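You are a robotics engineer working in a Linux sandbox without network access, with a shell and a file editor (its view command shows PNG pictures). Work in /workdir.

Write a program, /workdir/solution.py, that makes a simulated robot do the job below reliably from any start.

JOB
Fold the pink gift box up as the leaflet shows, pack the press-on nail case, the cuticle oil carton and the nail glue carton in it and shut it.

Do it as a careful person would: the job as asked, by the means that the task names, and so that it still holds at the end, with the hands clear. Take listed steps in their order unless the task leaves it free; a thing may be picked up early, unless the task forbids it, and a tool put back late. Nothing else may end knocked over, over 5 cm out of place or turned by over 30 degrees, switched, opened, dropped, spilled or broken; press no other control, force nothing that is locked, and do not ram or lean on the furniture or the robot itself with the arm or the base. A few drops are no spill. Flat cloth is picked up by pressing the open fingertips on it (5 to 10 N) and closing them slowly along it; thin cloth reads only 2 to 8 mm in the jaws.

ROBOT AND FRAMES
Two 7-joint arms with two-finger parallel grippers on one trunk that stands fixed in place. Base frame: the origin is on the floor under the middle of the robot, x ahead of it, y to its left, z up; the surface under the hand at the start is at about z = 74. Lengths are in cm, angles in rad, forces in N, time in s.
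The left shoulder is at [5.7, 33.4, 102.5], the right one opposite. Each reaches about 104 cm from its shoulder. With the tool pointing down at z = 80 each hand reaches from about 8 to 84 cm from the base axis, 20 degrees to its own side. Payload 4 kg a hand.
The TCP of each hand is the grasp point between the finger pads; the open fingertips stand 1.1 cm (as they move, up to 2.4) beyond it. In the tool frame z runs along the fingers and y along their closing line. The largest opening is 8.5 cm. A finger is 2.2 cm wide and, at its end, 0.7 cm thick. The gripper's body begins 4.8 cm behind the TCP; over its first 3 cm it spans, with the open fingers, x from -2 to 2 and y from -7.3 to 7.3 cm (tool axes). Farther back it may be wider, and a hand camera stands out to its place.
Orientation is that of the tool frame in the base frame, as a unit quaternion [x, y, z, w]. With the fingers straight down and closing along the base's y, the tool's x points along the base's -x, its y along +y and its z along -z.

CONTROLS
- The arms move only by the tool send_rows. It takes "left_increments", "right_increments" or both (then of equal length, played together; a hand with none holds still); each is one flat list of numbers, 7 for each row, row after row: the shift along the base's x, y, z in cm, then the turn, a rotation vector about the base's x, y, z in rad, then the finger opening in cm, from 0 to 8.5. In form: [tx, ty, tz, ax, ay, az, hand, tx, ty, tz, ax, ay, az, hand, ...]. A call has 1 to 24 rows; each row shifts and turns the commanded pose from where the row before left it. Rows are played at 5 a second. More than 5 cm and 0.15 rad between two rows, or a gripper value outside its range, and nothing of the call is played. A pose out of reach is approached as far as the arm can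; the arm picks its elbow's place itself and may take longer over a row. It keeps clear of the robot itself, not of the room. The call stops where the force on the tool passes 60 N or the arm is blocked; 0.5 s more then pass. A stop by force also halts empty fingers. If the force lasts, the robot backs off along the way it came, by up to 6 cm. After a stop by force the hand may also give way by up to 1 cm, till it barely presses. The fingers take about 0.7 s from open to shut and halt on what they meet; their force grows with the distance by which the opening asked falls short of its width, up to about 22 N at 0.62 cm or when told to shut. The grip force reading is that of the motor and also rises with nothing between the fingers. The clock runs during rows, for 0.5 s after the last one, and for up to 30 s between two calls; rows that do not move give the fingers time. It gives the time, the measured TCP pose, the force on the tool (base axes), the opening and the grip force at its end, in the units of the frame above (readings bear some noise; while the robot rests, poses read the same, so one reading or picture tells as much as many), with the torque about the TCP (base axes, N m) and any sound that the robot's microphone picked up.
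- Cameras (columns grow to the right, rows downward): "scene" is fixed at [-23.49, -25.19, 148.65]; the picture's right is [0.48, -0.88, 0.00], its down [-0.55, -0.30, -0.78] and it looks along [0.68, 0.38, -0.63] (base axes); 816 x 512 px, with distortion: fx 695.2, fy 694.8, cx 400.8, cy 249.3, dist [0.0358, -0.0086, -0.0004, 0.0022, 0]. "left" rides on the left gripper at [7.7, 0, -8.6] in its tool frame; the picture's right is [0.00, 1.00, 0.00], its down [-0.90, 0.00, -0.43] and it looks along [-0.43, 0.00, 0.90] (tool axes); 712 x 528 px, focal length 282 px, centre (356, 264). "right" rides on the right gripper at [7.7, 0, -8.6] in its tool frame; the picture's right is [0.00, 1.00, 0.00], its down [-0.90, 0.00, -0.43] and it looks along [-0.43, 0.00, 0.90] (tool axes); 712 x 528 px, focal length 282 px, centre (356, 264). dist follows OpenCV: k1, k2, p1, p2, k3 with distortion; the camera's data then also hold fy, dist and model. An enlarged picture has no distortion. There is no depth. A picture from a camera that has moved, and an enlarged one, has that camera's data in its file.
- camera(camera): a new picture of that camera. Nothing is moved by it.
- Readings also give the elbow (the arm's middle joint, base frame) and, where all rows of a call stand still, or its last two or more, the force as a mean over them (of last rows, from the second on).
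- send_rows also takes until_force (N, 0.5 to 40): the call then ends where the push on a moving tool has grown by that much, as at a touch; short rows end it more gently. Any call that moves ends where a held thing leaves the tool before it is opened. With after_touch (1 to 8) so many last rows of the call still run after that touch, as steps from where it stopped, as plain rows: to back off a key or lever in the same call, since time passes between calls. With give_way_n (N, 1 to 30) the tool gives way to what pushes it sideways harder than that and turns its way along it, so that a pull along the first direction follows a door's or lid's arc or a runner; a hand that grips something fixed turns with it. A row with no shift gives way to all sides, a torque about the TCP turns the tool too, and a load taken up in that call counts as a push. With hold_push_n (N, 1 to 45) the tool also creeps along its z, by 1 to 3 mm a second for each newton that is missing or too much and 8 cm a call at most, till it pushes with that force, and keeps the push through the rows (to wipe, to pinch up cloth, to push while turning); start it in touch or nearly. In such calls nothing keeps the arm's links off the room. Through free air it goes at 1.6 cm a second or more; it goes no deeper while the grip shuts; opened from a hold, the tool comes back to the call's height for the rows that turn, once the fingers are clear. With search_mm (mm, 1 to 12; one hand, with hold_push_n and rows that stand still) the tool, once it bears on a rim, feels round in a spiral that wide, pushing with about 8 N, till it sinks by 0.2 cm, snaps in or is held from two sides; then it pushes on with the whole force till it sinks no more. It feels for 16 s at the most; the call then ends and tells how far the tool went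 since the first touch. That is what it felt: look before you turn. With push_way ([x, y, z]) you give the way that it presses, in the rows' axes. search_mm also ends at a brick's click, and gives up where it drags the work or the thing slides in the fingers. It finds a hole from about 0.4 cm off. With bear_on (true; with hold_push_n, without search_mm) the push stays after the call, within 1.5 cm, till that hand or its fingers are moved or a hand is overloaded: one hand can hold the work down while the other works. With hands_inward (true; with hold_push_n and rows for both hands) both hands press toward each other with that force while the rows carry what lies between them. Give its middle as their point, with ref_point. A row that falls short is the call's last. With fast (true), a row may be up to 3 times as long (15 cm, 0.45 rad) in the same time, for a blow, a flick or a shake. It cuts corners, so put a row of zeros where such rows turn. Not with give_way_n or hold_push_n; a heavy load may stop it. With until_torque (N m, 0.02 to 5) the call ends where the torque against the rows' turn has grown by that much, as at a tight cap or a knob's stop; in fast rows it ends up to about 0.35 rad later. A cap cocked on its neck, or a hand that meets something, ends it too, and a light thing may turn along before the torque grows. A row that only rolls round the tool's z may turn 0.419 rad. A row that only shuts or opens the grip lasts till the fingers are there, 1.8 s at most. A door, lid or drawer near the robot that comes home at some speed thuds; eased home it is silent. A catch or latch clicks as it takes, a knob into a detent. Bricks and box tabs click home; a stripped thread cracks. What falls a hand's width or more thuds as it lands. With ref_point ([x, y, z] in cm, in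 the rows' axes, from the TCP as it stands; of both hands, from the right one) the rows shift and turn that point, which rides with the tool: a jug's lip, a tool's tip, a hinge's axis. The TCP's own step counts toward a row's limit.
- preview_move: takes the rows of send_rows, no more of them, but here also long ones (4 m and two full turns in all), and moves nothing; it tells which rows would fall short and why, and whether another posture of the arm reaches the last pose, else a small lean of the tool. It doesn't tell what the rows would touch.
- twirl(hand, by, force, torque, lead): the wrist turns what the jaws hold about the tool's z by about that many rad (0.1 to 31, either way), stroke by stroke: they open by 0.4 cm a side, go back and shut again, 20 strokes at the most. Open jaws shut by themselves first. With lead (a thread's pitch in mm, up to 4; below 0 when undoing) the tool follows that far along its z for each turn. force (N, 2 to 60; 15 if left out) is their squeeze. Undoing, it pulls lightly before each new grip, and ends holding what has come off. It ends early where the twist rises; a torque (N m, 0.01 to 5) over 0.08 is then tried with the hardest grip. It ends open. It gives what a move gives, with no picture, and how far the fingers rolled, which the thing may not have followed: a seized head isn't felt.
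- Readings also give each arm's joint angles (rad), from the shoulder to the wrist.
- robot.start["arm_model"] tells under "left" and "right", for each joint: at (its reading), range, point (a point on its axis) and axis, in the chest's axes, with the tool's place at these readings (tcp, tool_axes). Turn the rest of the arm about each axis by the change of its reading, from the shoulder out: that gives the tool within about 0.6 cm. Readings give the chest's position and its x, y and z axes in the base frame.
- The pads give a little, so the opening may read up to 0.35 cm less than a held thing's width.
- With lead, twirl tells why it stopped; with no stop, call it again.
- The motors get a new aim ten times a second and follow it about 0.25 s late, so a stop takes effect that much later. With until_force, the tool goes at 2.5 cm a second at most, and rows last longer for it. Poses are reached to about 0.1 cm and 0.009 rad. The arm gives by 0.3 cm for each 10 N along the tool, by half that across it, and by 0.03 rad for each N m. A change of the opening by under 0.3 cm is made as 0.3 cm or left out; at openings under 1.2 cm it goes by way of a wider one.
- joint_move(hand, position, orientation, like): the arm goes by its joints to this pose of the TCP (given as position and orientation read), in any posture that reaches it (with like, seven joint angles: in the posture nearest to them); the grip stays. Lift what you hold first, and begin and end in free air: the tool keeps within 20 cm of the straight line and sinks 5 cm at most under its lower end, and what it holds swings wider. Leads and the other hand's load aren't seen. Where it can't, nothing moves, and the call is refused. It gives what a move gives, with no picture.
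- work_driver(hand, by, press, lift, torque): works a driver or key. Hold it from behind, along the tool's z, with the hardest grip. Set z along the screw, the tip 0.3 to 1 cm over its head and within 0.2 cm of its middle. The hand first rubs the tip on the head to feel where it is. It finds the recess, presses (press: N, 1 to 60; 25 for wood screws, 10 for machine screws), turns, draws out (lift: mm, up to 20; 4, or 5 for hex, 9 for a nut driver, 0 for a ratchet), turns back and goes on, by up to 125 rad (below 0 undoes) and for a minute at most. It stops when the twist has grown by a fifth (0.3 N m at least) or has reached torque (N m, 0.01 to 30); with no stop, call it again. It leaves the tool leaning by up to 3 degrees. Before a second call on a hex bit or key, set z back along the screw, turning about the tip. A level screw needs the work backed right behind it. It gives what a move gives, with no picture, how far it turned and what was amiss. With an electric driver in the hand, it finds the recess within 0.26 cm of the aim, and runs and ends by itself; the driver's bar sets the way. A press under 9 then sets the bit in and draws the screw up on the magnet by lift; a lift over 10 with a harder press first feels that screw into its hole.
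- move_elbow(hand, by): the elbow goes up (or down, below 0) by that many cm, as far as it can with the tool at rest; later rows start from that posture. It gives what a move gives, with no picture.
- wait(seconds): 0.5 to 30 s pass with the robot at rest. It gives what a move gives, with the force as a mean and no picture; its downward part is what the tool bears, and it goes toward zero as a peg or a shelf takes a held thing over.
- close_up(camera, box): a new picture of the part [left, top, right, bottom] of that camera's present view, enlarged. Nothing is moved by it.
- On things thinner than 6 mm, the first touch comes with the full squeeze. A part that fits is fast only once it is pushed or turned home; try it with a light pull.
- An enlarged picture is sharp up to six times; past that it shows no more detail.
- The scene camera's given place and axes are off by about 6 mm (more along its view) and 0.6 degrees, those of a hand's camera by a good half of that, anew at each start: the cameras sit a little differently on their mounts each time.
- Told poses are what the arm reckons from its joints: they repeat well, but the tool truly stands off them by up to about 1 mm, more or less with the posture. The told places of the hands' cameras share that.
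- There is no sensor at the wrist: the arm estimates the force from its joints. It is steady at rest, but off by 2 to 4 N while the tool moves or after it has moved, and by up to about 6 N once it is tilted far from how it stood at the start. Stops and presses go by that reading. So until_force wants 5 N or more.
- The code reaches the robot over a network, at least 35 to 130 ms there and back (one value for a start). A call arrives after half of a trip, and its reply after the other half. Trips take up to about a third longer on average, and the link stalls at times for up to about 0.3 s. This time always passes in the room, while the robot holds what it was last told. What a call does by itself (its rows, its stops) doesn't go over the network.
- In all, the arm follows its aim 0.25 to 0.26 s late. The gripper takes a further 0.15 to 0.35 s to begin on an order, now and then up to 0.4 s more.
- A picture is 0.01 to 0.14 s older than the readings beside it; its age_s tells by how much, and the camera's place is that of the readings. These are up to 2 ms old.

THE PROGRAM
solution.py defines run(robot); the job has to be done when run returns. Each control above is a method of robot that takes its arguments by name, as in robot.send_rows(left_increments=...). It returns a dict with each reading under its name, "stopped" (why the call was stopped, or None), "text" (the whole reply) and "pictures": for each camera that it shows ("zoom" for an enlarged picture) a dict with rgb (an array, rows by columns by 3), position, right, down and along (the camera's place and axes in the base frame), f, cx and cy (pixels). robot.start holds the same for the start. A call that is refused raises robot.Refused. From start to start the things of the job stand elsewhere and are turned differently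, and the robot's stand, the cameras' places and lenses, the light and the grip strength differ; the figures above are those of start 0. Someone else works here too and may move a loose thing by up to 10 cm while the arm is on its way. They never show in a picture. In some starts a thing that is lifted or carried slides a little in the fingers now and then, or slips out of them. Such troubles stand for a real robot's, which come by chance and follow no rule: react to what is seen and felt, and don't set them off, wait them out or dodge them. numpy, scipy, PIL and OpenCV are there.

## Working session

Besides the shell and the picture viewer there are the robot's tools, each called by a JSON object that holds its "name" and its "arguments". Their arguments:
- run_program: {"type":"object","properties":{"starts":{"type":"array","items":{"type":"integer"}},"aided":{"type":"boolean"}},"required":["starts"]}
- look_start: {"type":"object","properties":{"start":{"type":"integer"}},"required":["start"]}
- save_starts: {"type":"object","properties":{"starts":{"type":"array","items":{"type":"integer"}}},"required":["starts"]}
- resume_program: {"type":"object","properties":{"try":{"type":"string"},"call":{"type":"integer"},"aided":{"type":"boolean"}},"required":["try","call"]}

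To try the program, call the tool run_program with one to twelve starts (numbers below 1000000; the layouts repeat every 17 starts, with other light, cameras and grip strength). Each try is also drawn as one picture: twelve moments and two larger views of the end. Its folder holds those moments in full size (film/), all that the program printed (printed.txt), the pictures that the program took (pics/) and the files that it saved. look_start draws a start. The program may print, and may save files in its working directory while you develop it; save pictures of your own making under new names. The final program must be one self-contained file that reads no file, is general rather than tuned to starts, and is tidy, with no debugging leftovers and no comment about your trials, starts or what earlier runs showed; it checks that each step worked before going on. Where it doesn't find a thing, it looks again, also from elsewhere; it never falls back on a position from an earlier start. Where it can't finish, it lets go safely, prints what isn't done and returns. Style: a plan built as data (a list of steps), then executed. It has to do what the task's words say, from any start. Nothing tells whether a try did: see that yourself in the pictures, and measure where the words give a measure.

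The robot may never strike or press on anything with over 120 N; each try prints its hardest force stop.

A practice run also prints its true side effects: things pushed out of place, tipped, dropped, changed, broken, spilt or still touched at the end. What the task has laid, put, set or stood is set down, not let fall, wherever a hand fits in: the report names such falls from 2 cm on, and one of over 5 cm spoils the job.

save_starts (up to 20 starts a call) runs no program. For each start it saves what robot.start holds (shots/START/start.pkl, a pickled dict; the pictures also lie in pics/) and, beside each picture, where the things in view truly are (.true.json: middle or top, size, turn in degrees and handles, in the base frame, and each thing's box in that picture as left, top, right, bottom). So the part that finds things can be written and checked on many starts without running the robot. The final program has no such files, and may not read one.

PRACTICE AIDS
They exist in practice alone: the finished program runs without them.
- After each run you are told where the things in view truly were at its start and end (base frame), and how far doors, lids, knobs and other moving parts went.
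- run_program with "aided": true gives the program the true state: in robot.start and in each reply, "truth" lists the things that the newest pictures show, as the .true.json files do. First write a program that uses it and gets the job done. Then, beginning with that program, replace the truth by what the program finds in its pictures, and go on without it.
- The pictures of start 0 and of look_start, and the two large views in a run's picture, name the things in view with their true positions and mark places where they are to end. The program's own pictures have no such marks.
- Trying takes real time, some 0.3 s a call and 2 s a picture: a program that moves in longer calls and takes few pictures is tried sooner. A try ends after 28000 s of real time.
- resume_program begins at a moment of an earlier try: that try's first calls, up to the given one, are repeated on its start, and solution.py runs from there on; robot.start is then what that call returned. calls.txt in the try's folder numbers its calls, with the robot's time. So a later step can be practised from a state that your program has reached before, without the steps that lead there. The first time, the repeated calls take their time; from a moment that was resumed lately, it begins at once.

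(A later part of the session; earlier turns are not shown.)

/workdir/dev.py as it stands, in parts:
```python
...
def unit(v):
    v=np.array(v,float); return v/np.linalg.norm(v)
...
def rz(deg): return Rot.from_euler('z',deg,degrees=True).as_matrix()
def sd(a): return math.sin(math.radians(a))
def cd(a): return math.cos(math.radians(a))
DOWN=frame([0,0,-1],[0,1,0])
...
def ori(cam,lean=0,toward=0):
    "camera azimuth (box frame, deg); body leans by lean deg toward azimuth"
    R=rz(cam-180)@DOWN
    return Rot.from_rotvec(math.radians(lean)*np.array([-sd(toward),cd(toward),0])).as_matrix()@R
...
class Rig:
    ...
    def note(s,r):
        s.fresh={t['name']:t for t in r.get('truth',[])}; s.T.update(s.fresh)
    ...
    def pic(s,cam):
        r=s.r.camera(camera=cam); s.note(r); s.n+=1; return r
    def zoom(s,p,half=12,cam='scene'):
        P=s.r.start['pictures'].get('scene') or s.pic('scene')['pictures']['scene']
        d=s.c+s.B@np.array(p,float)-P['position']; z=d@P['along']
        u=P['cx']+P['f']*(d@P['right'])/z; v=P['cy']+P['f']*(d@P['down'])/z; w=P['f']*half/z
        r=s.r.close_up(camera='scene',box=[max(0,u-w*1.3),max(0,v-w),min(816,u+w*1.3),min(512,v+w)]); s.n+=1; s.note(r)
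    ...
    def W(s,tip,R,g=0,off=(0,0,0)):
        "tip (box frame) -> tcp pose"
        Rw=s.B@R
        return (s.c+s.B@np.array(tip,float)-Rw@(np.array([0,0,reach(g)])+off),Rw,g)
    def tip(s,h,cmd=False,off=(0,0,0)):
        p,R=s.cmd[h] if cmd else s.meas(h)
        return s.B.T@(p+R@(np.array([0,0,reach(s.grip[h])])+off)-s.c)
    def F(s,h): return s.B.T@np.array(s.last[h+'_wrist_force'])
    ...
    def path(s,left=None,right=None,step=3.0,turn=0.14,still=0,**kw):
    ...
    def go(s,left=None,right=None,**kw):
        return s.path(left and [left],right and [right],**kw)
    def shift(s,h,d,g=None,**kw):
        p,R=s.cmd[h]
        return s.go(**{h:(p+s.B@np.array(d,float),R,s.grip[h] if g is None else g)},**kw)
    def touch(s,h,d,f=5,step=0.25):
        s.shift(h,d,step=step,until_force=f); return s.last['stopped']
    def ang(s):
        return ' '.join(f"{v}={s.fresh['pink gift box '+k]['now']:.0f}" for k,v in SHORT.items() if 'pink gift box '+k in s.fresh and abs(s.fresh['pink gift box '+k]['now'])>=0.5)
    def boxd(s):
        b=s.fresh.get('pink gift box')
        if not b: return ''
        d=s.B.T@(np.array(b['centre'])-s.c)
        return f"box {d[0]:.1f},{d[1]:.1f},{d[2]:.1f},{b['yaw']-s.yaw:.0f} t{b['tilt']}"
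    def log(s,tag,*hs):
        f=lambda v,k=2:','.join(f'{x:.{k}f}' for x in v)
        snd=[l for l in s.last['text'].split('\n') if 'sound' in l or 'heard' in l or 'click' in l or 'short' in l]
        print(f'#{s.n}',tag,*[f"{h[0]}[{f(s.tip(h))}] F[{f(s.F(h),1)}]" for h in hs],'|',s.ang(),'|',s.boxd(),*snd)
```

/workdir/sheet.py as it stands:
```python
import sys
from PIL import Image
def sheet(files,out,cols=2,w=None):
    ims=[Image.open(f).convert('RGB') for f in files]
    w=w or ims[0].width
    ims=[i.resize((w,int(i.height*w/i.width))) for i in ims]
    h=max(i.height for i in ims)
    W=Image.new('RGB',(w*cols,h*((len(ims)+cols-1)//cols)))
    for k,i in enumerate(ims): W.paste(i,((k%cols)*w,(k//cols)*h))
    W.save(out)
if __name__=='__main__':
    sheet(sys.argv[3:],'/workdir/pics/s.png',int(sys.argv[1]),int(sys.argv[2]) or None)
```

View /workdir/runs/007_start11/film.png

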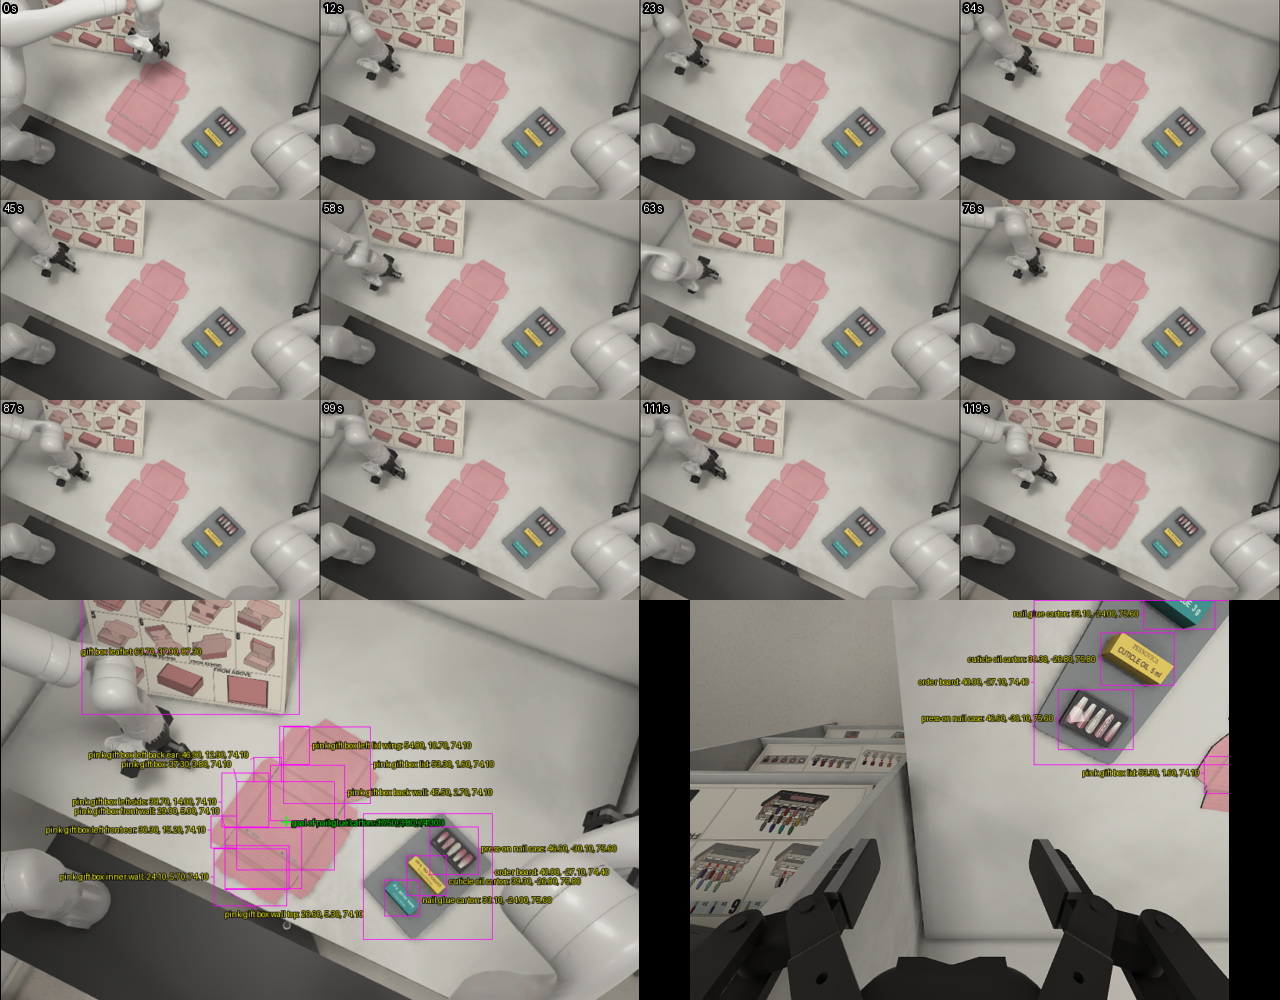

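```bash
cd /workdir; cat > topview.py <<'EOF'
import pickle,numpy as np,cv2
def proj(P,X):
    d=X-P['position']; z=d@P['along']; x=(d@P['right'])/z; y=(d@P['down'])/z
    if 'dist' in P:
        k1,k2,p1,p2,k3=P['dist']; r=x*x+y*y; s=1+k1*r+k2*r*r+k3*r**3
        bad=r>1.2
        x,y=x*s+2*p1*x*y+p2*(r+2*x*x), y*s+p1*(r+2*y*y)+2*p2*x*y
        z=np.where(bad,-1,z)
    return P['cx']+P['f']*x-0.5, P['cy']+P.get('fy',P['f'])*y-0.5, z
if __name__=='__main__':
  S=2.8
  xs=np.arange(105,0,-1/S); ys=np.arange(90,-70,-1/S)
  X=np.stack([*np.meshgrid(xs,ys,indexing='ij'),np.full((len(xs),len(ys)),74.)],-1)
  tiles=[]
  for i in range(17):
    s=pickle.load(open(f'shots/{i}/start.pkl','rb'))
    out=np.zeros(X.shape,np.uint8)
    for c in ('left','right','scene'):
        P=s['pictures'][c]; u,v,z=proj(P,X); h,w=P['rgb'].shape[:2]
        ok=(z>0)&(u>0)&(v>0)&(u<w-1)&(v<(h-1 if c=='scene' else 310))
        im=cv2.remap(P['rgb'],u.astype(np.float32),v.astype(np.float32),cv2.INTER_LINEAR)
        out[ok]=im[ok]
    for c in ('left','right'):
        P=s['pictures'][c]; u,v,z=proj(P,X); h,w=P['rgb'].shape[:2]
        ok=(z>0)&(u>0)&(v>0)&(u<w-1)&(v<310)
        im=cv2.remap(P['rgb'],u.astype(np.float32),v.astype(np.float32),cv2.INTER_LINEAR)
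        out[ok]=(im[ok]//2+out[ok]//2)
    for x in range(20,101,20): cv2.line(out,(0,int((105-x)*S)),(999,int((105-x)*S)),(0,0,255),1)
    for y in range(-60,81,20): cv2.line(out,(int((90-y)*S),0),(int((90-y)*S),999),(255,0,0) if y==0 else (0,0,255),1)
    cv2.putText(out,str(i),(5,25),0,0.9,(255,255,0),2)
    tiles.append(out)
  tiles+= [tiles[0]*0]*3
  cv2.imwrite('pics/top.png',np.vstack([np.hstack(tiles[k:k+4]) for k in range(0,20,4)])[...,::-1])
EOF
python3 topview.py
```

```text
(no output)
```

View /workdir/pics/top.png

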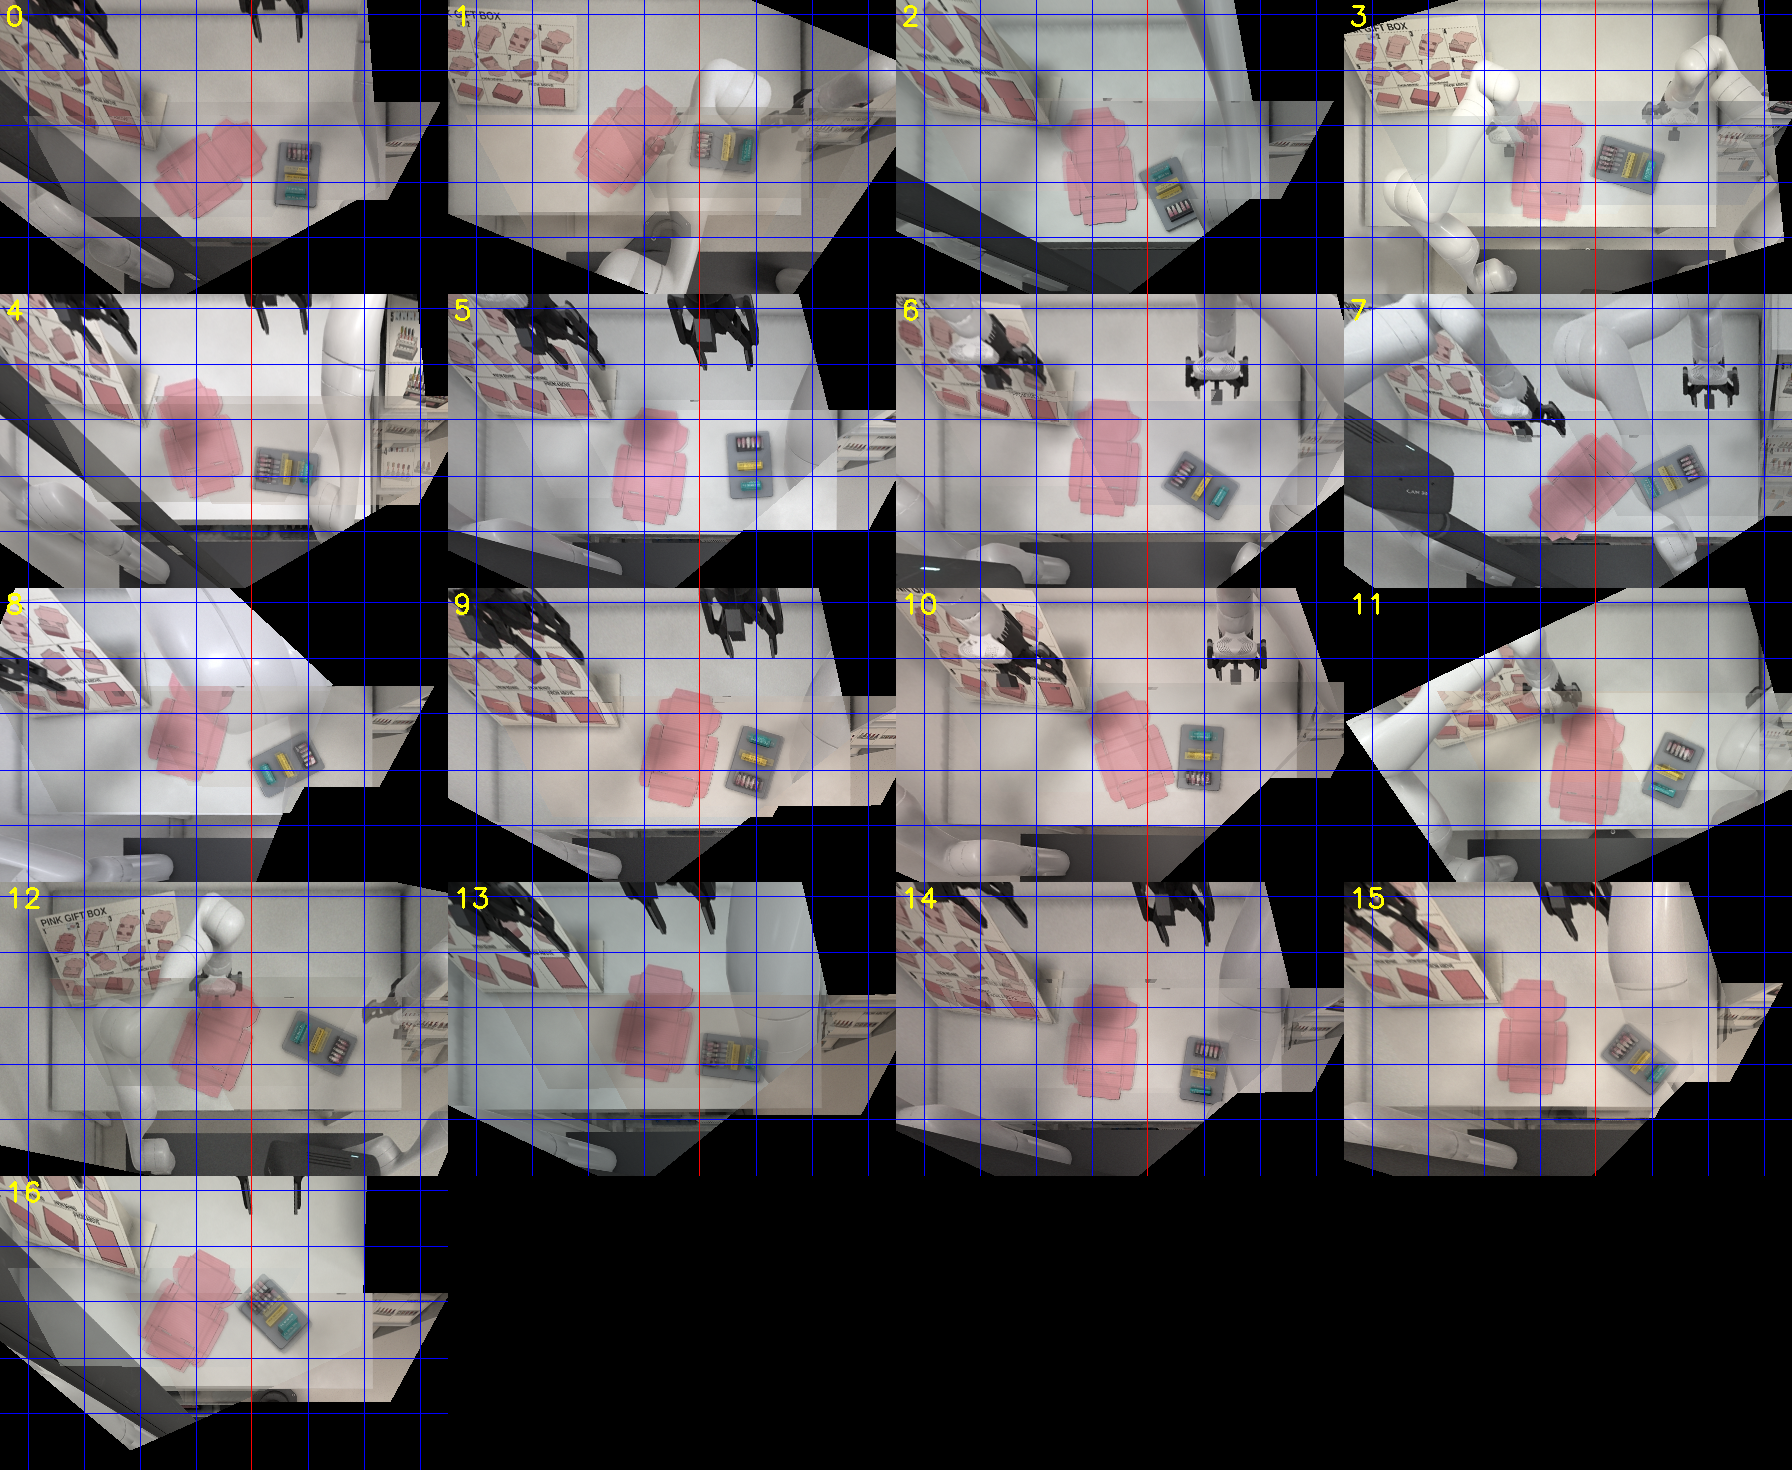

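```bash
cd /workdir; cat > solution.py <<'EOF'
from sys import path; path.insert(0,'/workdir')
from dev import *
def run(robot):
    g=Rig(robot)
    H=ori(-90,20,180)
    g.go(left=g.W([-5,0,10],H),right=g.W([14.5,0,10],ori(-90)))
    g.pic('scene')
    for name,R,w,off in (('back',ori(-90),0,(0,0.55,0)),('inner',ori(-90,8,0),4,(0,-2,0)),('narrow',ori(-180,0,0),0,(1.1,0,0))):
        g.go(right=g.W([13.5,0,6],R,w,off),still=3)
        g.go(left=g.W([-5,0,1.5],H),right=g.W([13.3,0,1],R,w,off))
        g.touch('right',[0,0,-2]); z0=g.tip('right',off=off)[2]
        g.shift('right',[0,0,0.08])
        g.touch('left',[0,0,-2]); g.shift('left',[0,0,-0.6]); g.log('held','left')
        print(name,z0,g.last['left_elbow'],g.last['right_elbow'],g.last['right_joint angles'])
        def lg(t): print(g.tip('right',True,off),g.tip('right',False,off),end=' '); g.log(t,'right')
        for x in (12.8,12.6,12.5,12.4,12.3,12.2):
            g.go(right=g.W([x,0,z0+0.08],R,w,off),step=0.1,still=2); lg(f'x{x}')
        L=4.35
        for a in (3,6,10,20,30):
            g.go(right=g.W([12.2-L*(1-cd(a)),0,z0+0.08+L*sd(a)],R,w,off),step=0.2,still=2); lg(f'a{a}')
        g.zoom([8,0,2])
        g.shift('right',[2,0,0]); g.log('released','right')
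        g.shift('left',[0,0,1.5])
EOF
cat > last.sh <<'EOF'
cat $(ls -d /workdir/runs/* | tail -1)/printed.txt
EOF
```

```text
(no output)
```

{"name": "run_program", "arguments": {"starts": [11], "aided": true}}

```text
start 11: the program ran to its end; ended at 79 s after 62 calls; force stops 0; side effects: none; picture: runs/008_start11/film.png
truly, at the start (base frame, cm): pink gift box middle [37.3, 3.8, 74.1], turned -98.0 degrees; press-on nail case middle [46.6, -30.1, 75.6], turned 156.0 degrees; pink gift box inside top [37.5, 3.8, 74.3], turned -98.0 degrees; cuticle oil carton middle [39.3, -26.8, 75.8], turned 66.0 degrees; nail glue carton middle [33.1, -24.0, 75.6], turned 66.0 degrees; pink gift box left lid wing middle [54.8, 10.7, 74.1], turned to 0.0 degrees (shut 90.0, open 0.0); pink gift box lid middle [53.3, 1.6, 74.1], turned to -0.0 degrees (shut 90.0, open 0.0); pink gift box left back ear middle [46.9, 12.9, 74.1], turned to 0.0 degrees (shut 90.0, open 0.0); pink gift box back wall middle [45.5, 2.7, 74.1], turned to -0.0 degrees (shut 90.0, open 0.0); pink gift box lid flap middle [60.5, 0.5, 74.1], turned to 0.0 degrees (shut 90.0, open 0.0); pink gift box right lid wing middle [52.2, -7.7, 74.1], turned to 0.0 degrees (shut 90.0, open 0.0); pink gift box left side middle [38.7, 14.0, 74.1], turned to 0.0 degrees (shut 90.0, open 0.0); pink gift box right back ear middle [44.0, -7.5, 74.1], turned to 0.0 degrees (shut 90.0, open 0.0); pink gift box right side middle [35.8, -6.4, 74.1], turned to 0.0 degrees (shut 90.0, open 0.0); pink gift box left front ear middle [30.3, 15.2, 74.1], turned to -0.0 degrees (shut 90.0, open 0.0); pink gift box front wall middle [29.0, 5.0, 74.1], turned to -0.0 degrees (shut 90.0, open 0.0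)
truly, at the end (base frame, cm): pink gift box middle [37.3, 3.8, 74.1], turned -98.0 degrees; press-on nail case middle [46.6, -30.1, 75.6], turned 156.0 degrees; pink gift box inside top [37.5, 3.8, 74.3], turned -98.0 degrees; cuticle oil carton middle [39.3, -26.8, 75.8], turned 66.0 degrees; nail glue carton middle [33.1, -24.0, 75.6], turned 66.0 degrees; pink gift box left side middle [38.8, 14.0, 74.2], turned to 0.1 degrees (shut 90.0, open 0.0); pink gift box right side middle [35.9, -6.4, 74.2], turned to 0.0 degrees (shut 90.0, open 0.0); pink gift box right front ear middle [27.5, -5.2, 74.2], turned to 0.1 degrees (shut 90.0, open 0.0); pink gift box left back ear middle [47.0, 12.9, 74.2], turned to 0.0 degrees (shut 90.0, open 0.0); pink gift box left front ear middle [30.3, 15.2, 74.2], turned to 0.0 degrees (shut 90.0, open 0.0); pink gift box right back ear middle [44.1, -7.5, 74.2], turned to 0.1 degrees (shut 90.0, open 0.0); pink gift box front wall middle [29.1, 5.0, 74.2], turned to 0.0 degrees (shut 90.0, open 0.0); pink gift box back wall middle [45.6, 2.7, 74.2], turned to 0.0 degrees (shut 90.0, open 0.0); pink gift box wall top middle [26.6, 5.3, 74.2], turned to -0.0 degrees (shut 90.0, open 0.0); pink gift box inner wall middle [24.2, 5.7, 74.2], turned to -0.0 degrees (shut 90.0, open 0.0); pink gift box left lid wing middle [54.9, 10.7, 74.2], turned to 0.0 degrees (shut 90.0, open 0.0)
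truly, parts that move: pink gift box left lid wing turns from 90 (shut) to 0 (open) degrees: 0 at the start, 0 to 0 on the way, 0 at the end; pink gift box lid turns from 90 (shut) to 0 (open) degrees: -0 at the start, -0 to -0 on the way, -0 at the end; pink gift box left back ear turns from 90 (shut) to 0 (open) degrees: 0 at the start, 0 to 0 on the way, 0 at the end; pink gift box back wall turns from 90 (shut) to 0 (open) degrees: -0 at the start, -0 to 0.1 on the way, 0 at the end; pink gift box lid flap turns from 90 (shut) to 0 (open) degrees: 0 at the start, 0 to 0 on the way, 0 at the end; pink gift box right lid wing turns from 90 (shut) to 0 (open) degrees: 0 at the start, 0 to 0 on the way, -0 at the end; pink gift box left side turns from 90 (shut) to 0 (open) degrees: 0 at the start, 0 to 0.1 on the way, 0.1 at the end; pink gift box right back ear turns from 90 (shut) to 0 (open) degrees: 0 at the start, 0 to 0.1 on the way, 0.1 at the end
x 0.0,0.0,0.1,0 t0
[12.3  -0.    0.16] [12.28 -0.01  0.26] #33 x12.3 r[10.30,-0.01,0.54] F[2.2,-0.2,3.7] |  | box 0.0,0.0,0.1,0 t0
[12.2  -0.    0.16] [12.26 -0.02  0.27] #34 x12.2 r[10.28,-0.02,0.55] F[3.6,1.1,4.0] |  | box 0.0,0.0,0.1,0 t0
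[12.19 -0.    0.38] [12.16 -0.03  0.42] #35 a3 r[10.18,-0.02,0.70] F[2.9,0.4,0.8] |  | box 0.0,0.0,0.1,0 t0
[12.18  0.    0.61] [12.18 -0.06  0.66] #36 a6 r[10.20,-0.06,0.94] F[1.2,-0.4,0.1] |  | box 0.0,0.0,0.1,0 t0
[12.13 -0.    0.91] [12.07 -0.06  0.88] #37 a10 r[10.09,-0.06,1.16] F[0.5,-0.7,0.8] |  | box 0.0,0.0,0.1,0 t0
[11.94  0.    1.64] [11.95 -0.    1.65] #38 a20 r[9.97,-0.00,1.93] F[0.5,0.1,-1.5] |  | box 0.0,0.0,0.1,0 t0
[11.62 -0.    2.33] [11.61 -0.07  2.32] #39 a30 r[9.63,-0.07,2.60] F[-0.3,-1.3,-0.6] |  | box 0.0,0.0,0.1,0 t0
#41 released r[11.57,-0.08,2.63] F[-1.6,-0.5,-0.5] |  | box 0.0,0.0,0.1,0 t0
#48 held l[-4.95,-0.03,0.29] F[-0.7,-2.0,14.4] |  | box 0.0,0.0,0.1,0 t0
narrow 0.3453314519685904 [35.3, 35.5, 132.6] [11.4, 8.68, 101.19] [1.473, 1.588, 1.836, 2.194, -1.524, 1.833, -3.061]
[12.8  -0.    0.43] [12.17 -1.09  0.42] #49 x12.8 r[12.69,-0.12,0.39] F[2.2,-0.1,-0.5] |  | box 0.0,0.0,0.1,0 t0 right hand out of reach, approached as far as the arm can: row 1 (row 1: joint 7 at its end (1 is at the shoulder); short by 0.1 cm and 0.105 rad)
[12.6   0.    0.43] [12.02 -1.2   0.35] #50 x12.6 r[12.54,-0.22,0.32] F[1.4,0.4,-0.5] |  | box 0.0,0.0,0.1,0 t0
[12.5   0.    0.43] [12.02 -1.18  0.35] #51 x12.5 r[12.54,-0.21,0.32] F[1.2,0.7,-0.4] |  | box 0.0,0.0,0.1,0 t0
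[12.4   0.    0.43] [11.94 -1.23  0.41] #52 x12.4 r[12.45,-0.25,0.37] F[1.1,-0.0,-0.3] |  | box 0.0,0.0,0.1,0 t0
[12.3  -0.    0.43] [11.81 -1.23  0.41] #53 x12.3 r[12.32,-0.26,0.38] F[1.6,-0.6,0.3] |  | box 0.0,0.0,0.1,0 t0
[12.2  -0.    0.43] [11.78 -1.36  0.37] #54 x12.2 r[12.29,-0.39,0.34] F[1.2,-0.2,0.9] |  | box 0.0,0.0,0.1,0 t0
[12.19 -0.    0.65] [11.81 -1.34  0.58] #55 a3 r[12.32,-0.36,0.55] F[0.8,0.5,1.8] |  | box 0.0,0.0,0.1,0 t0
[12.18  0.    0.88] [11.79 -1.31  0.8 ] #56 a6 r[12.30,-0.33,0.77] F[2.1,0.5,0.8] |  | box 0.0,0.0,0.1,0 t0
[12.13 -0.    1.18] [11.77 -1.36  1.03] #57 a10 r[12.28,-0.38,0.99] F[0.4,1.6,0.6] |  | box 0.0,0.0,0.1,0 t0
[11.94  0.    1.91] [11.55 -1.33  1.8 ] #58 a20 r[12.06,-0.36,1.77] F[0.4,0.4,0.9] |  | box 0.0,0.0,0.1,0 t0
[11.62 -0.    2.6 ] [11.47 -1.41  2.34] #59 a30 r[11.98,-0.43,2.30] F[0.9,-0.4,-0.1] |  | box 0.0,0.0,0.1,0 t0
#61 released r[13.87,-0.47,2.32] F[1.7,-1.2,-0.8] |  | box 0.0,0.0,0.1,0 t0
```

```bash
cd /workdir; sh last.sh | head -22 | cut -c1-150; python3 sheet.py 3 600 runs/008_start11/pics/*zoom.png
```

```text
#8 held l[-5.06,0.04,0.31] F[0.2,-1.1,14.8] |  | box 0.0,0.0,0.1,0 t0
back 0.020325294749426348 [35.19, 35.51, 132.7] [12.61, 1.49, 125.71] [1.408, 0.972, 1.178, 2.126, -1.18, 0.972, -2.812]
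[12.8 -0.   0.1] [12.84 -0.05  0.16] #9 x12.8 r[13.39,-0.05,0.16] F[1.3,-0.6,2.6] |  | box 0.0,0.0,0.1,0 t0
[12.6  0.   0.1] [12.6  -0.03  0.09] #10 x12.6 r[13.15,-0.03,0.09] F[1.4,-0.2,3.5] |  | box 0.0,0.0,0.1,0 t0
[12.5  0.   0.1] [12.47 -0.03  0.11] #11 x12.5 r[13.02,-0.03,0.11] F[0.8,-0.6,4.4] |  | box 0.0,0.0,0.1,0 t0
[12.4  0.   0.1] [12.37 -0.    0.2 ] #12 x12.4 r[12.92,-0.00,0.20] F[2.4,-1.1,5.7] |  | box 0.0,0.0,0.1,0 t0
[12.3 -0.   0.1] [12.33 -0.01  0.24] #13 x12.3 r[12.88,-0.01,0.24] F[3.1,-0.3,6.5] |  | box 0.0,0.0,0.1,0 t0
[12.2 -0.   0.1] [12.25 -0.02  0.25] #14 x12.2 r[12.80,-0.02,0.25] F[3.7,-1.5,6.8] |  | box 0.0,0.0,0.1,0 t0
[12.19 -0.    0.33] [12.23 -0.05  0.31] #15 a3 r[12.78,-0.05,0.31] F[1.7,-0.9,2.6] |  | box 0.0,0.0,0.1,0 t0
[12.18  0.    0.56] [12.15  0.01  0.53] #16 a6 r[12.70,0.01,0.53] F[2.3,-0.6,2.7] |  | box 0.0,0.0,0.1,0 t0
[12.13 -0.    0.86] [12.15 -0.09  0.82] #17 a10 r[12.70,-0.09,0.82] F[2.5,-0.9,1.6] |  | box 0.0,0.0,0.1,0 t0
[11.94  0.    1.59] [11.92 -0.05  1.6 ] #18 a20 r[12.47,-0.05,1.60] F[0.1,-0.5,0.6] |  | box 0.0,0.0,0.1,0 t0
[11.62 -0.    2.28] [11.61 -0.07  2.24] #19 a30 r[12.16,-0.07,2.24] F[0.2,0.1,-0.1] |  | box 0.0,0.0,0.1,0 t0
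#21 released r[14.15,-0.12,2.23] F[0.9,0.2,-1.0] |  | box 0.0,0.0,0.1,0 t0
#28 held l[-4.93,-0.00,0.30] F[0.4,-2.5,12.7] |  | box 0.0,0.0,0.1,0 t0
inner 0.07572064624019959 [35.19, 35.5, 132.61] [14.0, -0.07, 127.52] [1.36, 0.92, 1.126, 2.178, -1.335, 0.949, -2.66]
[12.8  -0.    0.16] [12.77 -0.    0.24] #29 x12.8 r[10.79,-0.00,0.52] F[1.8,0.2,1.4] |  | box 0.0,0.0,0.1,0 t0
[12.6   0.    0.16] [12.58  0.01  0.24] #30 x12.6 r[10.60,0.01,0.52] F[1.9,-0.2,1.2] |  | box 0.0,0.0,0.1,0 t0
[12.5   0.    0.16] [12.49 -0.04  0.24] #31 x12.5 r[10.51,-0.04,0.52] F[1.7,-0.3,0.7] |  | box 0.0,0.0,0.1,0 t0
[12.4   0.    0.16] [12.37 -0.05  0.14] #32 x12.4 r[10.39,-0.06,0.42] F[2.4,0.5,0.9] |  | box 0.0,0.0,0.1,0 t0
[12.3  -0.    0.16] [12.28 -0.01  0.26] #33 x12.3 r[10.30,-0.01,0.54] F[2.2,-0.2,3.7] |  | box 0.0,0.0,0.1,0 t0
[12.2  -0.    0.16] [12.26 -0.02  0.27] #34 x12.2 r[10.28,-0.02,0.55] F[3.6,1.1,4.0] |  | box 0.0,0.0,0.1,0 t0
```

View /workdir/pics/s.png

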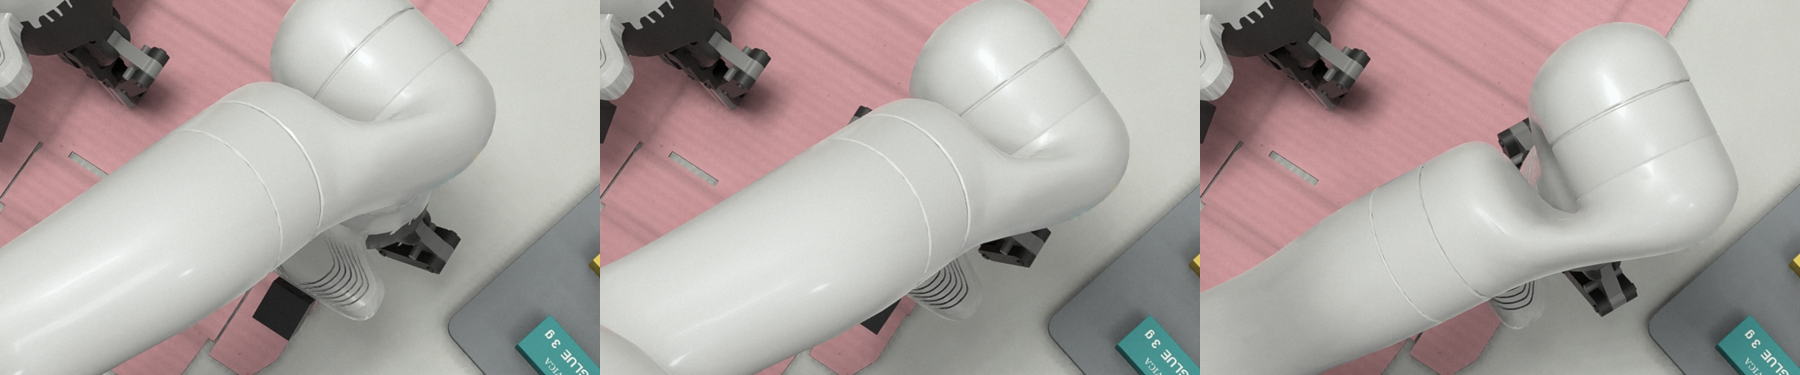

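```bash
cd /workdir; cat >> dev.py <<'EOF'

class Model:
    def __init__(s,start,h):
        m=start['arm_model'][h]; C=np.array(start['chest axes']).T; o=np.array(start['chest position'])
        s.at=np.array(m['at']); s.lim=np.array(m['range']); s.pt=np.array(m['point'])@C.T+o
        s.ax=np.array([unit(a) for a in m['axis']])@C.T; s.tcp=C@m['tcp']+o; s.R=C@np.array(m['tool_axes']).T; s.h=h
    def fk(s,q):
        R=np.eye(3); t=np.zeros(3); P=[];A=[]
        Rs=Rot.from_rotvec(s.ax*(np.array(q)-s.at)[:,None]).as_matrix()
        for i in range(7):
            P.append(R@s.pt[i]+t); A.append(R@s.ax[i])
            t=t+R@(s.pt[i]-Rs[i]@s.pt[i]); R=R@Rs[i]
        return R@s.tcp+t,R@s.R,np.array(P),np.array(A)
    def ik(s,p,R,q=None,sw=0.0):
        "posture with q3 near sw"
        best=None
        side=1 if s.h=='left' else -1
        az=math.atan2(p[1]-s.pt[1][1],p[0]-s.pt[1][0])
        for q7 in (-2,0,2):
            q=np.array([-side*az,0.7,sw,1.5,0,1.0,q7])
            for it in range(60):
                c,Rc,P,A=s.fk(q)
                e=np.r_[(p-c)/30,Rot.from_matrix(R@Rc.T).as_rotvec(),sw-q[2]]
                J=np.vstack([np.cross(A,c-P).T/30,A.T,np.eye(7)[2]])
                dq=np.linalg.solve(J.T@J+1e-3*np.eye(7),J.T@e); q=q+dq*min(1,0.4/max(1e-9,abs(dq).max()))
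                if abs(e).max()<1e-4: break
            q=(q+np.pi)%(2*np.pi)-np.pi
            if abs(e).max()<1e-3: return q
        return None
EOF
python3 -c "
import pickle
from dev import *
for i in range(17):
    s=pickle.load(open(f'shots/{i}/start.pkl','rb'))
    print(i,np.array(s['left_joint angles']),s['left_elbow'],np.array(s['right_joint angles']),s['right_elbow'],s['chest position'][2], s['left_orientation'][:2])
for h in ('left','right'):
  m=Model(s,h)
  for sw in (0,-0.4):
    for cam in (0,90,180,270):
      for lean in (0,30):
        R=rz(cam-180)@DOWN
        R=Rot.from_rotvec([(-1 if h=='left' else 1)*np.radians(lean),0,0]).as_matrix()@R
        q=m.ik(np.array([45,12,77.]),R,sw=sw)
        print(h,sw,cam,lean,q,m.fk(q)[2][3])
"
```

```text
0 [-0.67  0.57 -1.27  1.62  0.56  1.37  2.46] [23.0, 47.62, 138.1] [ 0.02  0.56 -0.62  1.35  0.32  1.33  2.5 ] [28.09, -33.2, 138.29] 102.49 [-0.001, 1.0]
1 [ 0.03  0.21 -0.43  1.53  0.09  1.42  2.68] [14.3, 33.4, 143.71] [-0.03  0.59 -0.68  1.41  0.38  1.26  2.46] [29.3, -34.3, 137.51] 102.49 [0.0, 1.0]
2 [-0.49  0.68 -0.99  1.41  0.56  1.35  2.62] [28.4, 45.89, 135.7] [-0.01  0.59 -0.7   1.32  0.38  1.35  2.46] [29.18, -33.81, 137.61] 102.48 [0.0, 1.0]
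3 [-0.34  0.4  -0.71  1.62  0.27  1.22  2.71] [20.88, 39.0, 141.38] [-0.15  0.55 -0.81  1.38  0.39  1.38  2.49] [27.28, -36.91, 138.61] 102.49 [0.0, 1.0]
4 [-0.23  0.47 -0.71  1.53  0.31  1.26  2.62] [23.99, 37.79, 140.21] [-0.43  0.58 -1.15  1.44  0.53  1.45  2.43] [26.2, -43.29, 137.89] 102.46 [0.0, 1.0]
5 [-0.2   0.57 -0.85  1.45  0.43  1.32  2.47] [27.59, 38.2, 138.21] [-0.39  0.32 -1.03  1.53  0.27  1.44  2.49] [17.3, -38.49, 142.59] 102.48 [0.0, 1.0]
6 [-0.34  0.6  -0.8   1.4   0.43  1.32  2.66] [27.91, 41.41, 137.4] [-0.45  0.55 -1.08  1.51  0.49  1.38  2.48] [24.82, -43.19, 138.7] 102.46 [0.0, 1.0]
7 [ 0.65  0.33 -0.14  1.56  0.05  1.25  2.34] [17.21, 25.11, 142.33] [ 0.45  0.35  0.99  1.65 -0.3   1.31 -2.55] [19.71, -27.2, 141.91] 102.48 [0.0, 1.0]
8 [ 2.36 -0.77  1.38  1.51  0.77  1.75  2.26] [27.3, 52.53, 133.1] [ 0.12  0.6  -0.58  1.25  0.32  1.38  2.47] [29.4, -31.01, 137.41] 102.48 [0.001, 1.0]
9 [-0.05  0.38 -0.76  1.46  0.26  1.41  2.42] [20.99, 34.5, 141.81] [-0.65  0.63 -1.4   1.53  0.62  1.5   2.39] [24.7, -48.7, 136.81] 102.46 [0.0, 1.0]
10 [-0.08  0.54 -0.71  1.34  0.35  1.39  2.52] [27.02, 35.38, 138.9] [-0.58  0.79 -1.23  1.37  0.73  1.48  2.55] [29.99, -49.99, 132.62] 102.47 [0.0, 1.0]
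11 [ 0.23  0.65 -0.48  1.24  0.29  1.32  2.45] [30.71, 27.99, 136.11] [ 0.08  0.52  0.71  1.45 -0.34  1.31 -2.48] [27.1, -32.1, 138.91] 102.47 [0.0, 1.0]
12 [-0.04  0.56 -0.72  1.28  0.36  1.44  2.48] [27.89, 34.6, 138.4] [-0.9   0.65 -1.6   1.61  0.65  1.56  2.42] [20.61, -53.2, 136.4] 102.5 [-0.001, 1.0]
13 [-0.22  0.48 -0.71  1.54  0.32  1.24  2.6 ] [24.41, 37.7, 140.0] [-0.14  0.32 -0.78  1.47  0.22  1.45  2.5 ] [18.4, -35.49, 142.6] 102.47 [0.0, 1.0]
14 [-0.1   0.52 -0.73  1.32  0.34  1.43  2.53] [26.3, 35.79, 139.2] [-0.43  0.57 -1.1   1.48  0.51  1.4   2.45] [25.7, -43.1, 138.31] 102.47 [-0.001, 1.0]
15 [-0.45  0.38 -1.16  1.56  0.35  1.44  2.41] [18.99, 40.4, 141.81] [ 0.03  0.57 -0.62  1.33  0.33  1.34  2.5 ] [28.38, -32.89, 138.11] 102.48 [-0.001, 1.0]
16 [ 0.39  0.55  0.74  1.39 -0.37  1.35 -2.78] [26.79, 25.2, 138.19] [ 0.07  0.38 -0.61  1.49  0.22  1.34  2.44] [21.28, -32.61, 141.69] 102.48 [0.001, 1.0]
left 0 0 0 [ 0.49  0.71 -0.    1.86  0.    0.57 -0.49] [ 30.37  20.57 134.43]
left 0 0 30 [ 0.14  0.75  0.    2.04 -1.13  0.58  0.9 ] [ 34.39  29.6  133.33]
left 0 90 0 [ 0.49  0.71  0.    1.86  0.    0.57 -2.06] [ 30.37  20.57 134.43]
left 0 90 30 [ 0.14  0.75 -0.    2.04 -1.13  0.58 -0.67] [ 34.39  29.6  133.33]
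left 0 180 0 [0.49 0.71 0.   1.86 0.   0.57 2.65] [ 30.37  20.57 134.43]
left 0 180 30 [ 0.14  0.75  0.    2.04 -1.13  0.58 -2.24] [ 34.39  29.6  133.33]
left 0 270 0 [ 0.49  0.71 -0.    1.86  0.    0.57  1.08] [ 30.37  20.57 134.43]
left 0 270 30 [ 0.14  0.75  0.    2.04 -1.13  0.58  2.47] [ 34.39  29.6  133.33]
left -0.4 0 0 [ 0.22  0.76 -0.4   1.85  0.47  0.63 -0.92] [ 34.1   27.18 133.24]
left -0.4 0 30 [-0.14  0.8  -0.4   2.03 -0.72  0.36  0.55] [ 35.6   37.82 131.97]
left -0.4 90 0 [ 0.22  0.76 -0.4   1.85  0.47  0.63 -2.49] [ 34.1   27.18 133.24]
left -0.4 90 30 [-0.14  0.8  -0.4   2.03 -0.72  0.36 -1.02] [ 35.6   37.82 131.97]
left -0.4 180 0 [ 0.22  0.76 -0.4   1.85  0.47  0.63  2.23] [ 34.1   27.18 133.24]
left -0.4 180 30 [-0.14  0.8  -0.4   2.03 -0.72  0.36 -2.59] [ 35.6   37.82 131.97]
left -0.4 270 0 [ 0.22  0.76 -0.4   1.85  0.47  0.63  0.66] [ 34.1   27.18 133.24]
left -0.4 270 30 [-0.14  0.8  -0.4   2.03 -0.72  0.36  2.12] [ 35.6   37.82 131.97]
right 0 0 0 [ 0.85  0.96  0.    1.26  0.    0.93 -0.85] [ 28.96  -7.44 126.75]
right 0 0 30 [ 0.65  0.85  0.    1.71 -1.06  0.47  0.3 ] [ 31.65 -14.35 130.12]
right 0 90 0 [0.85 0.96 0.   1.26 0.   0.93 0.72] [ 28.96  -7.44 126.75]
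right 0 90 30 [ 0.65  0.85  0.    1.71 -1.06  0.47  1.87] [ 31.65 -14.35 130.12]
right 0 180 0 [ 0.85  0.96 -0.    1.26  0.    0.93  2.29] [ 28.96  -7.44 126.75]
right 0 180 30 [ 0.65  0.85 -0.    1.71 -1.06  0.47 -2.84] [ 31.65 -14.35 130.12]
right 0 270 0 [ 0.85  0.96 -0.    1.26  0.    0.93 -2.43] [ 28.96  -7.44 126.75]
right 0 270 30 [ 0.65  0.85 -0.    1.71 -1.06  0.47 -1.27] [ 31.65 -14.35 130.12]
right -0.4 0 0 [ 0.66  1.   -0.4   1.24  0.41  0.97 -1.12] [ 34.21 -11.83 125.4 ]
right -0.4 0 30 [ 0.4   0.91 -0.4   1.7  -0.4   0.29 -0.23] [ 36.6  -20.82 128.65]
right -0.4 90 0 [ 0.66  1.   -0.4   1.24  0.41  0.97  0.45] [ 34.22 -11.83 125.4 ]
right -0.4 90 30 [ 0.4   0.91 -0.4   1.7  -0.4   0.29  1.34] [ 36.6  -20.82 128.65]
right -0.4 180 0 [ 0.66  1.   -0.4   1.24  0.41  0.97  2.02] [ 34.22 -11.83 125.4 ]
right -0.4 180 30 [ 0.4   0.91 -0.4   1.7  -0.4   0.29  2.91] [ 36.6  -20.82 128.65]
right -0.4 270 0 [ 0.66  1.   -0.4   1.24  0.41  0.97 -2.69] [ 34.22 -11.83 125.4 ]
right -0.4 270 30 [ 0.4   0.91 -0.4   1.7  -0.4   0.29 -1.8 ] [ 36.6  -20.82 128.65]
```

```bash
cd /workdir; cat >> dev.py <<'EOF'
MODELS={}
def station(g,h,pose,sw=-0.4):
    if h not in MODELS: MODELS[h]=Model(g.r.start,h)
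    p,R,w=pose
    q=MODELS[h].ik(p,R,sw=sw)
    g.last=g.r.joint_move(hand=h,position=[float(x) for x in p],orientation=[float(x) for x in Rot.from_matrix(R).as_quat()],like=[float(x) for x in np.clip(q,-3.05,3.05)]); g.n+=1
    g.note(g.last); g.cmd[h]=(p,R)
    print('station',h,q,np.array(g.last[h+'_joint angles']),g.last['stopped'] or '')
EOF
cat > solution.py <<'EOF'
from sys import path; path.insert(0,'/workdir')
from dev import *
def run(robot):
    g=Rig(robot)
    H=ori(180,20,180)
    station(g,'left',g.W([-6,0,15],H))
    g.pic('scene')
    for name,R,w,off in (('narrow',ori(0,0,0),0,(-1.1,0,0)),('back',ori(90),0,(0,-0.55,0)),('inner',ori(90,4,0),5,(0,2.5,0))):
        station(g,'right',g.W([13.5,0,12],R,w,off))
        g.go(right=g.W([13.5,0,6],R,w,off),still=3)
        g.go(left=g.W([-5,0,1.5],H),right=g.W([13.3,0,1],R,w,off))
        g.touch('right',[0,0,-2]); z0=g.tip('right',off=off)[2]
        g.touch('left',[0,0,-2]); g.shift('left',[0,0,-0.6]); g.log('held','left')
        print(name,z0,g.last['left_elbow'],g.last['right_elbow'],g.last['right_joint angles'])
        def lg(t): print(g.tip('right',True,off)[::2],g.tip('right',False,off)[::2],t,g.F('right'),g.ang(),g.boxd())
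        for x in (13.0,12.7,12.5,12.4,12.3,12.2,12.1):
            g.go(right=g.W([x,0,z0-0.1],R,w,off),step=0.1,still=2); lg(f'x{x}')
        r=robot.close_up(camera='left',box=[256,200,456,528])
        L=4.35
        for a in (3,6,10,20,30):
            g.go(right=g.W([12.1-L*(1-cd(a)),0,z0+L*sd(a)],R,w,off),step=0.2,still=2); lg(f'a{a}')
        g.zoom([8,0,2])
        g.shift('right',[2,0,0]); g.log('released','right')
        g.shift('left',[0,0,1.5]);g.shift('right',[0,0,10])
EOF
```

```text
(no output)
```

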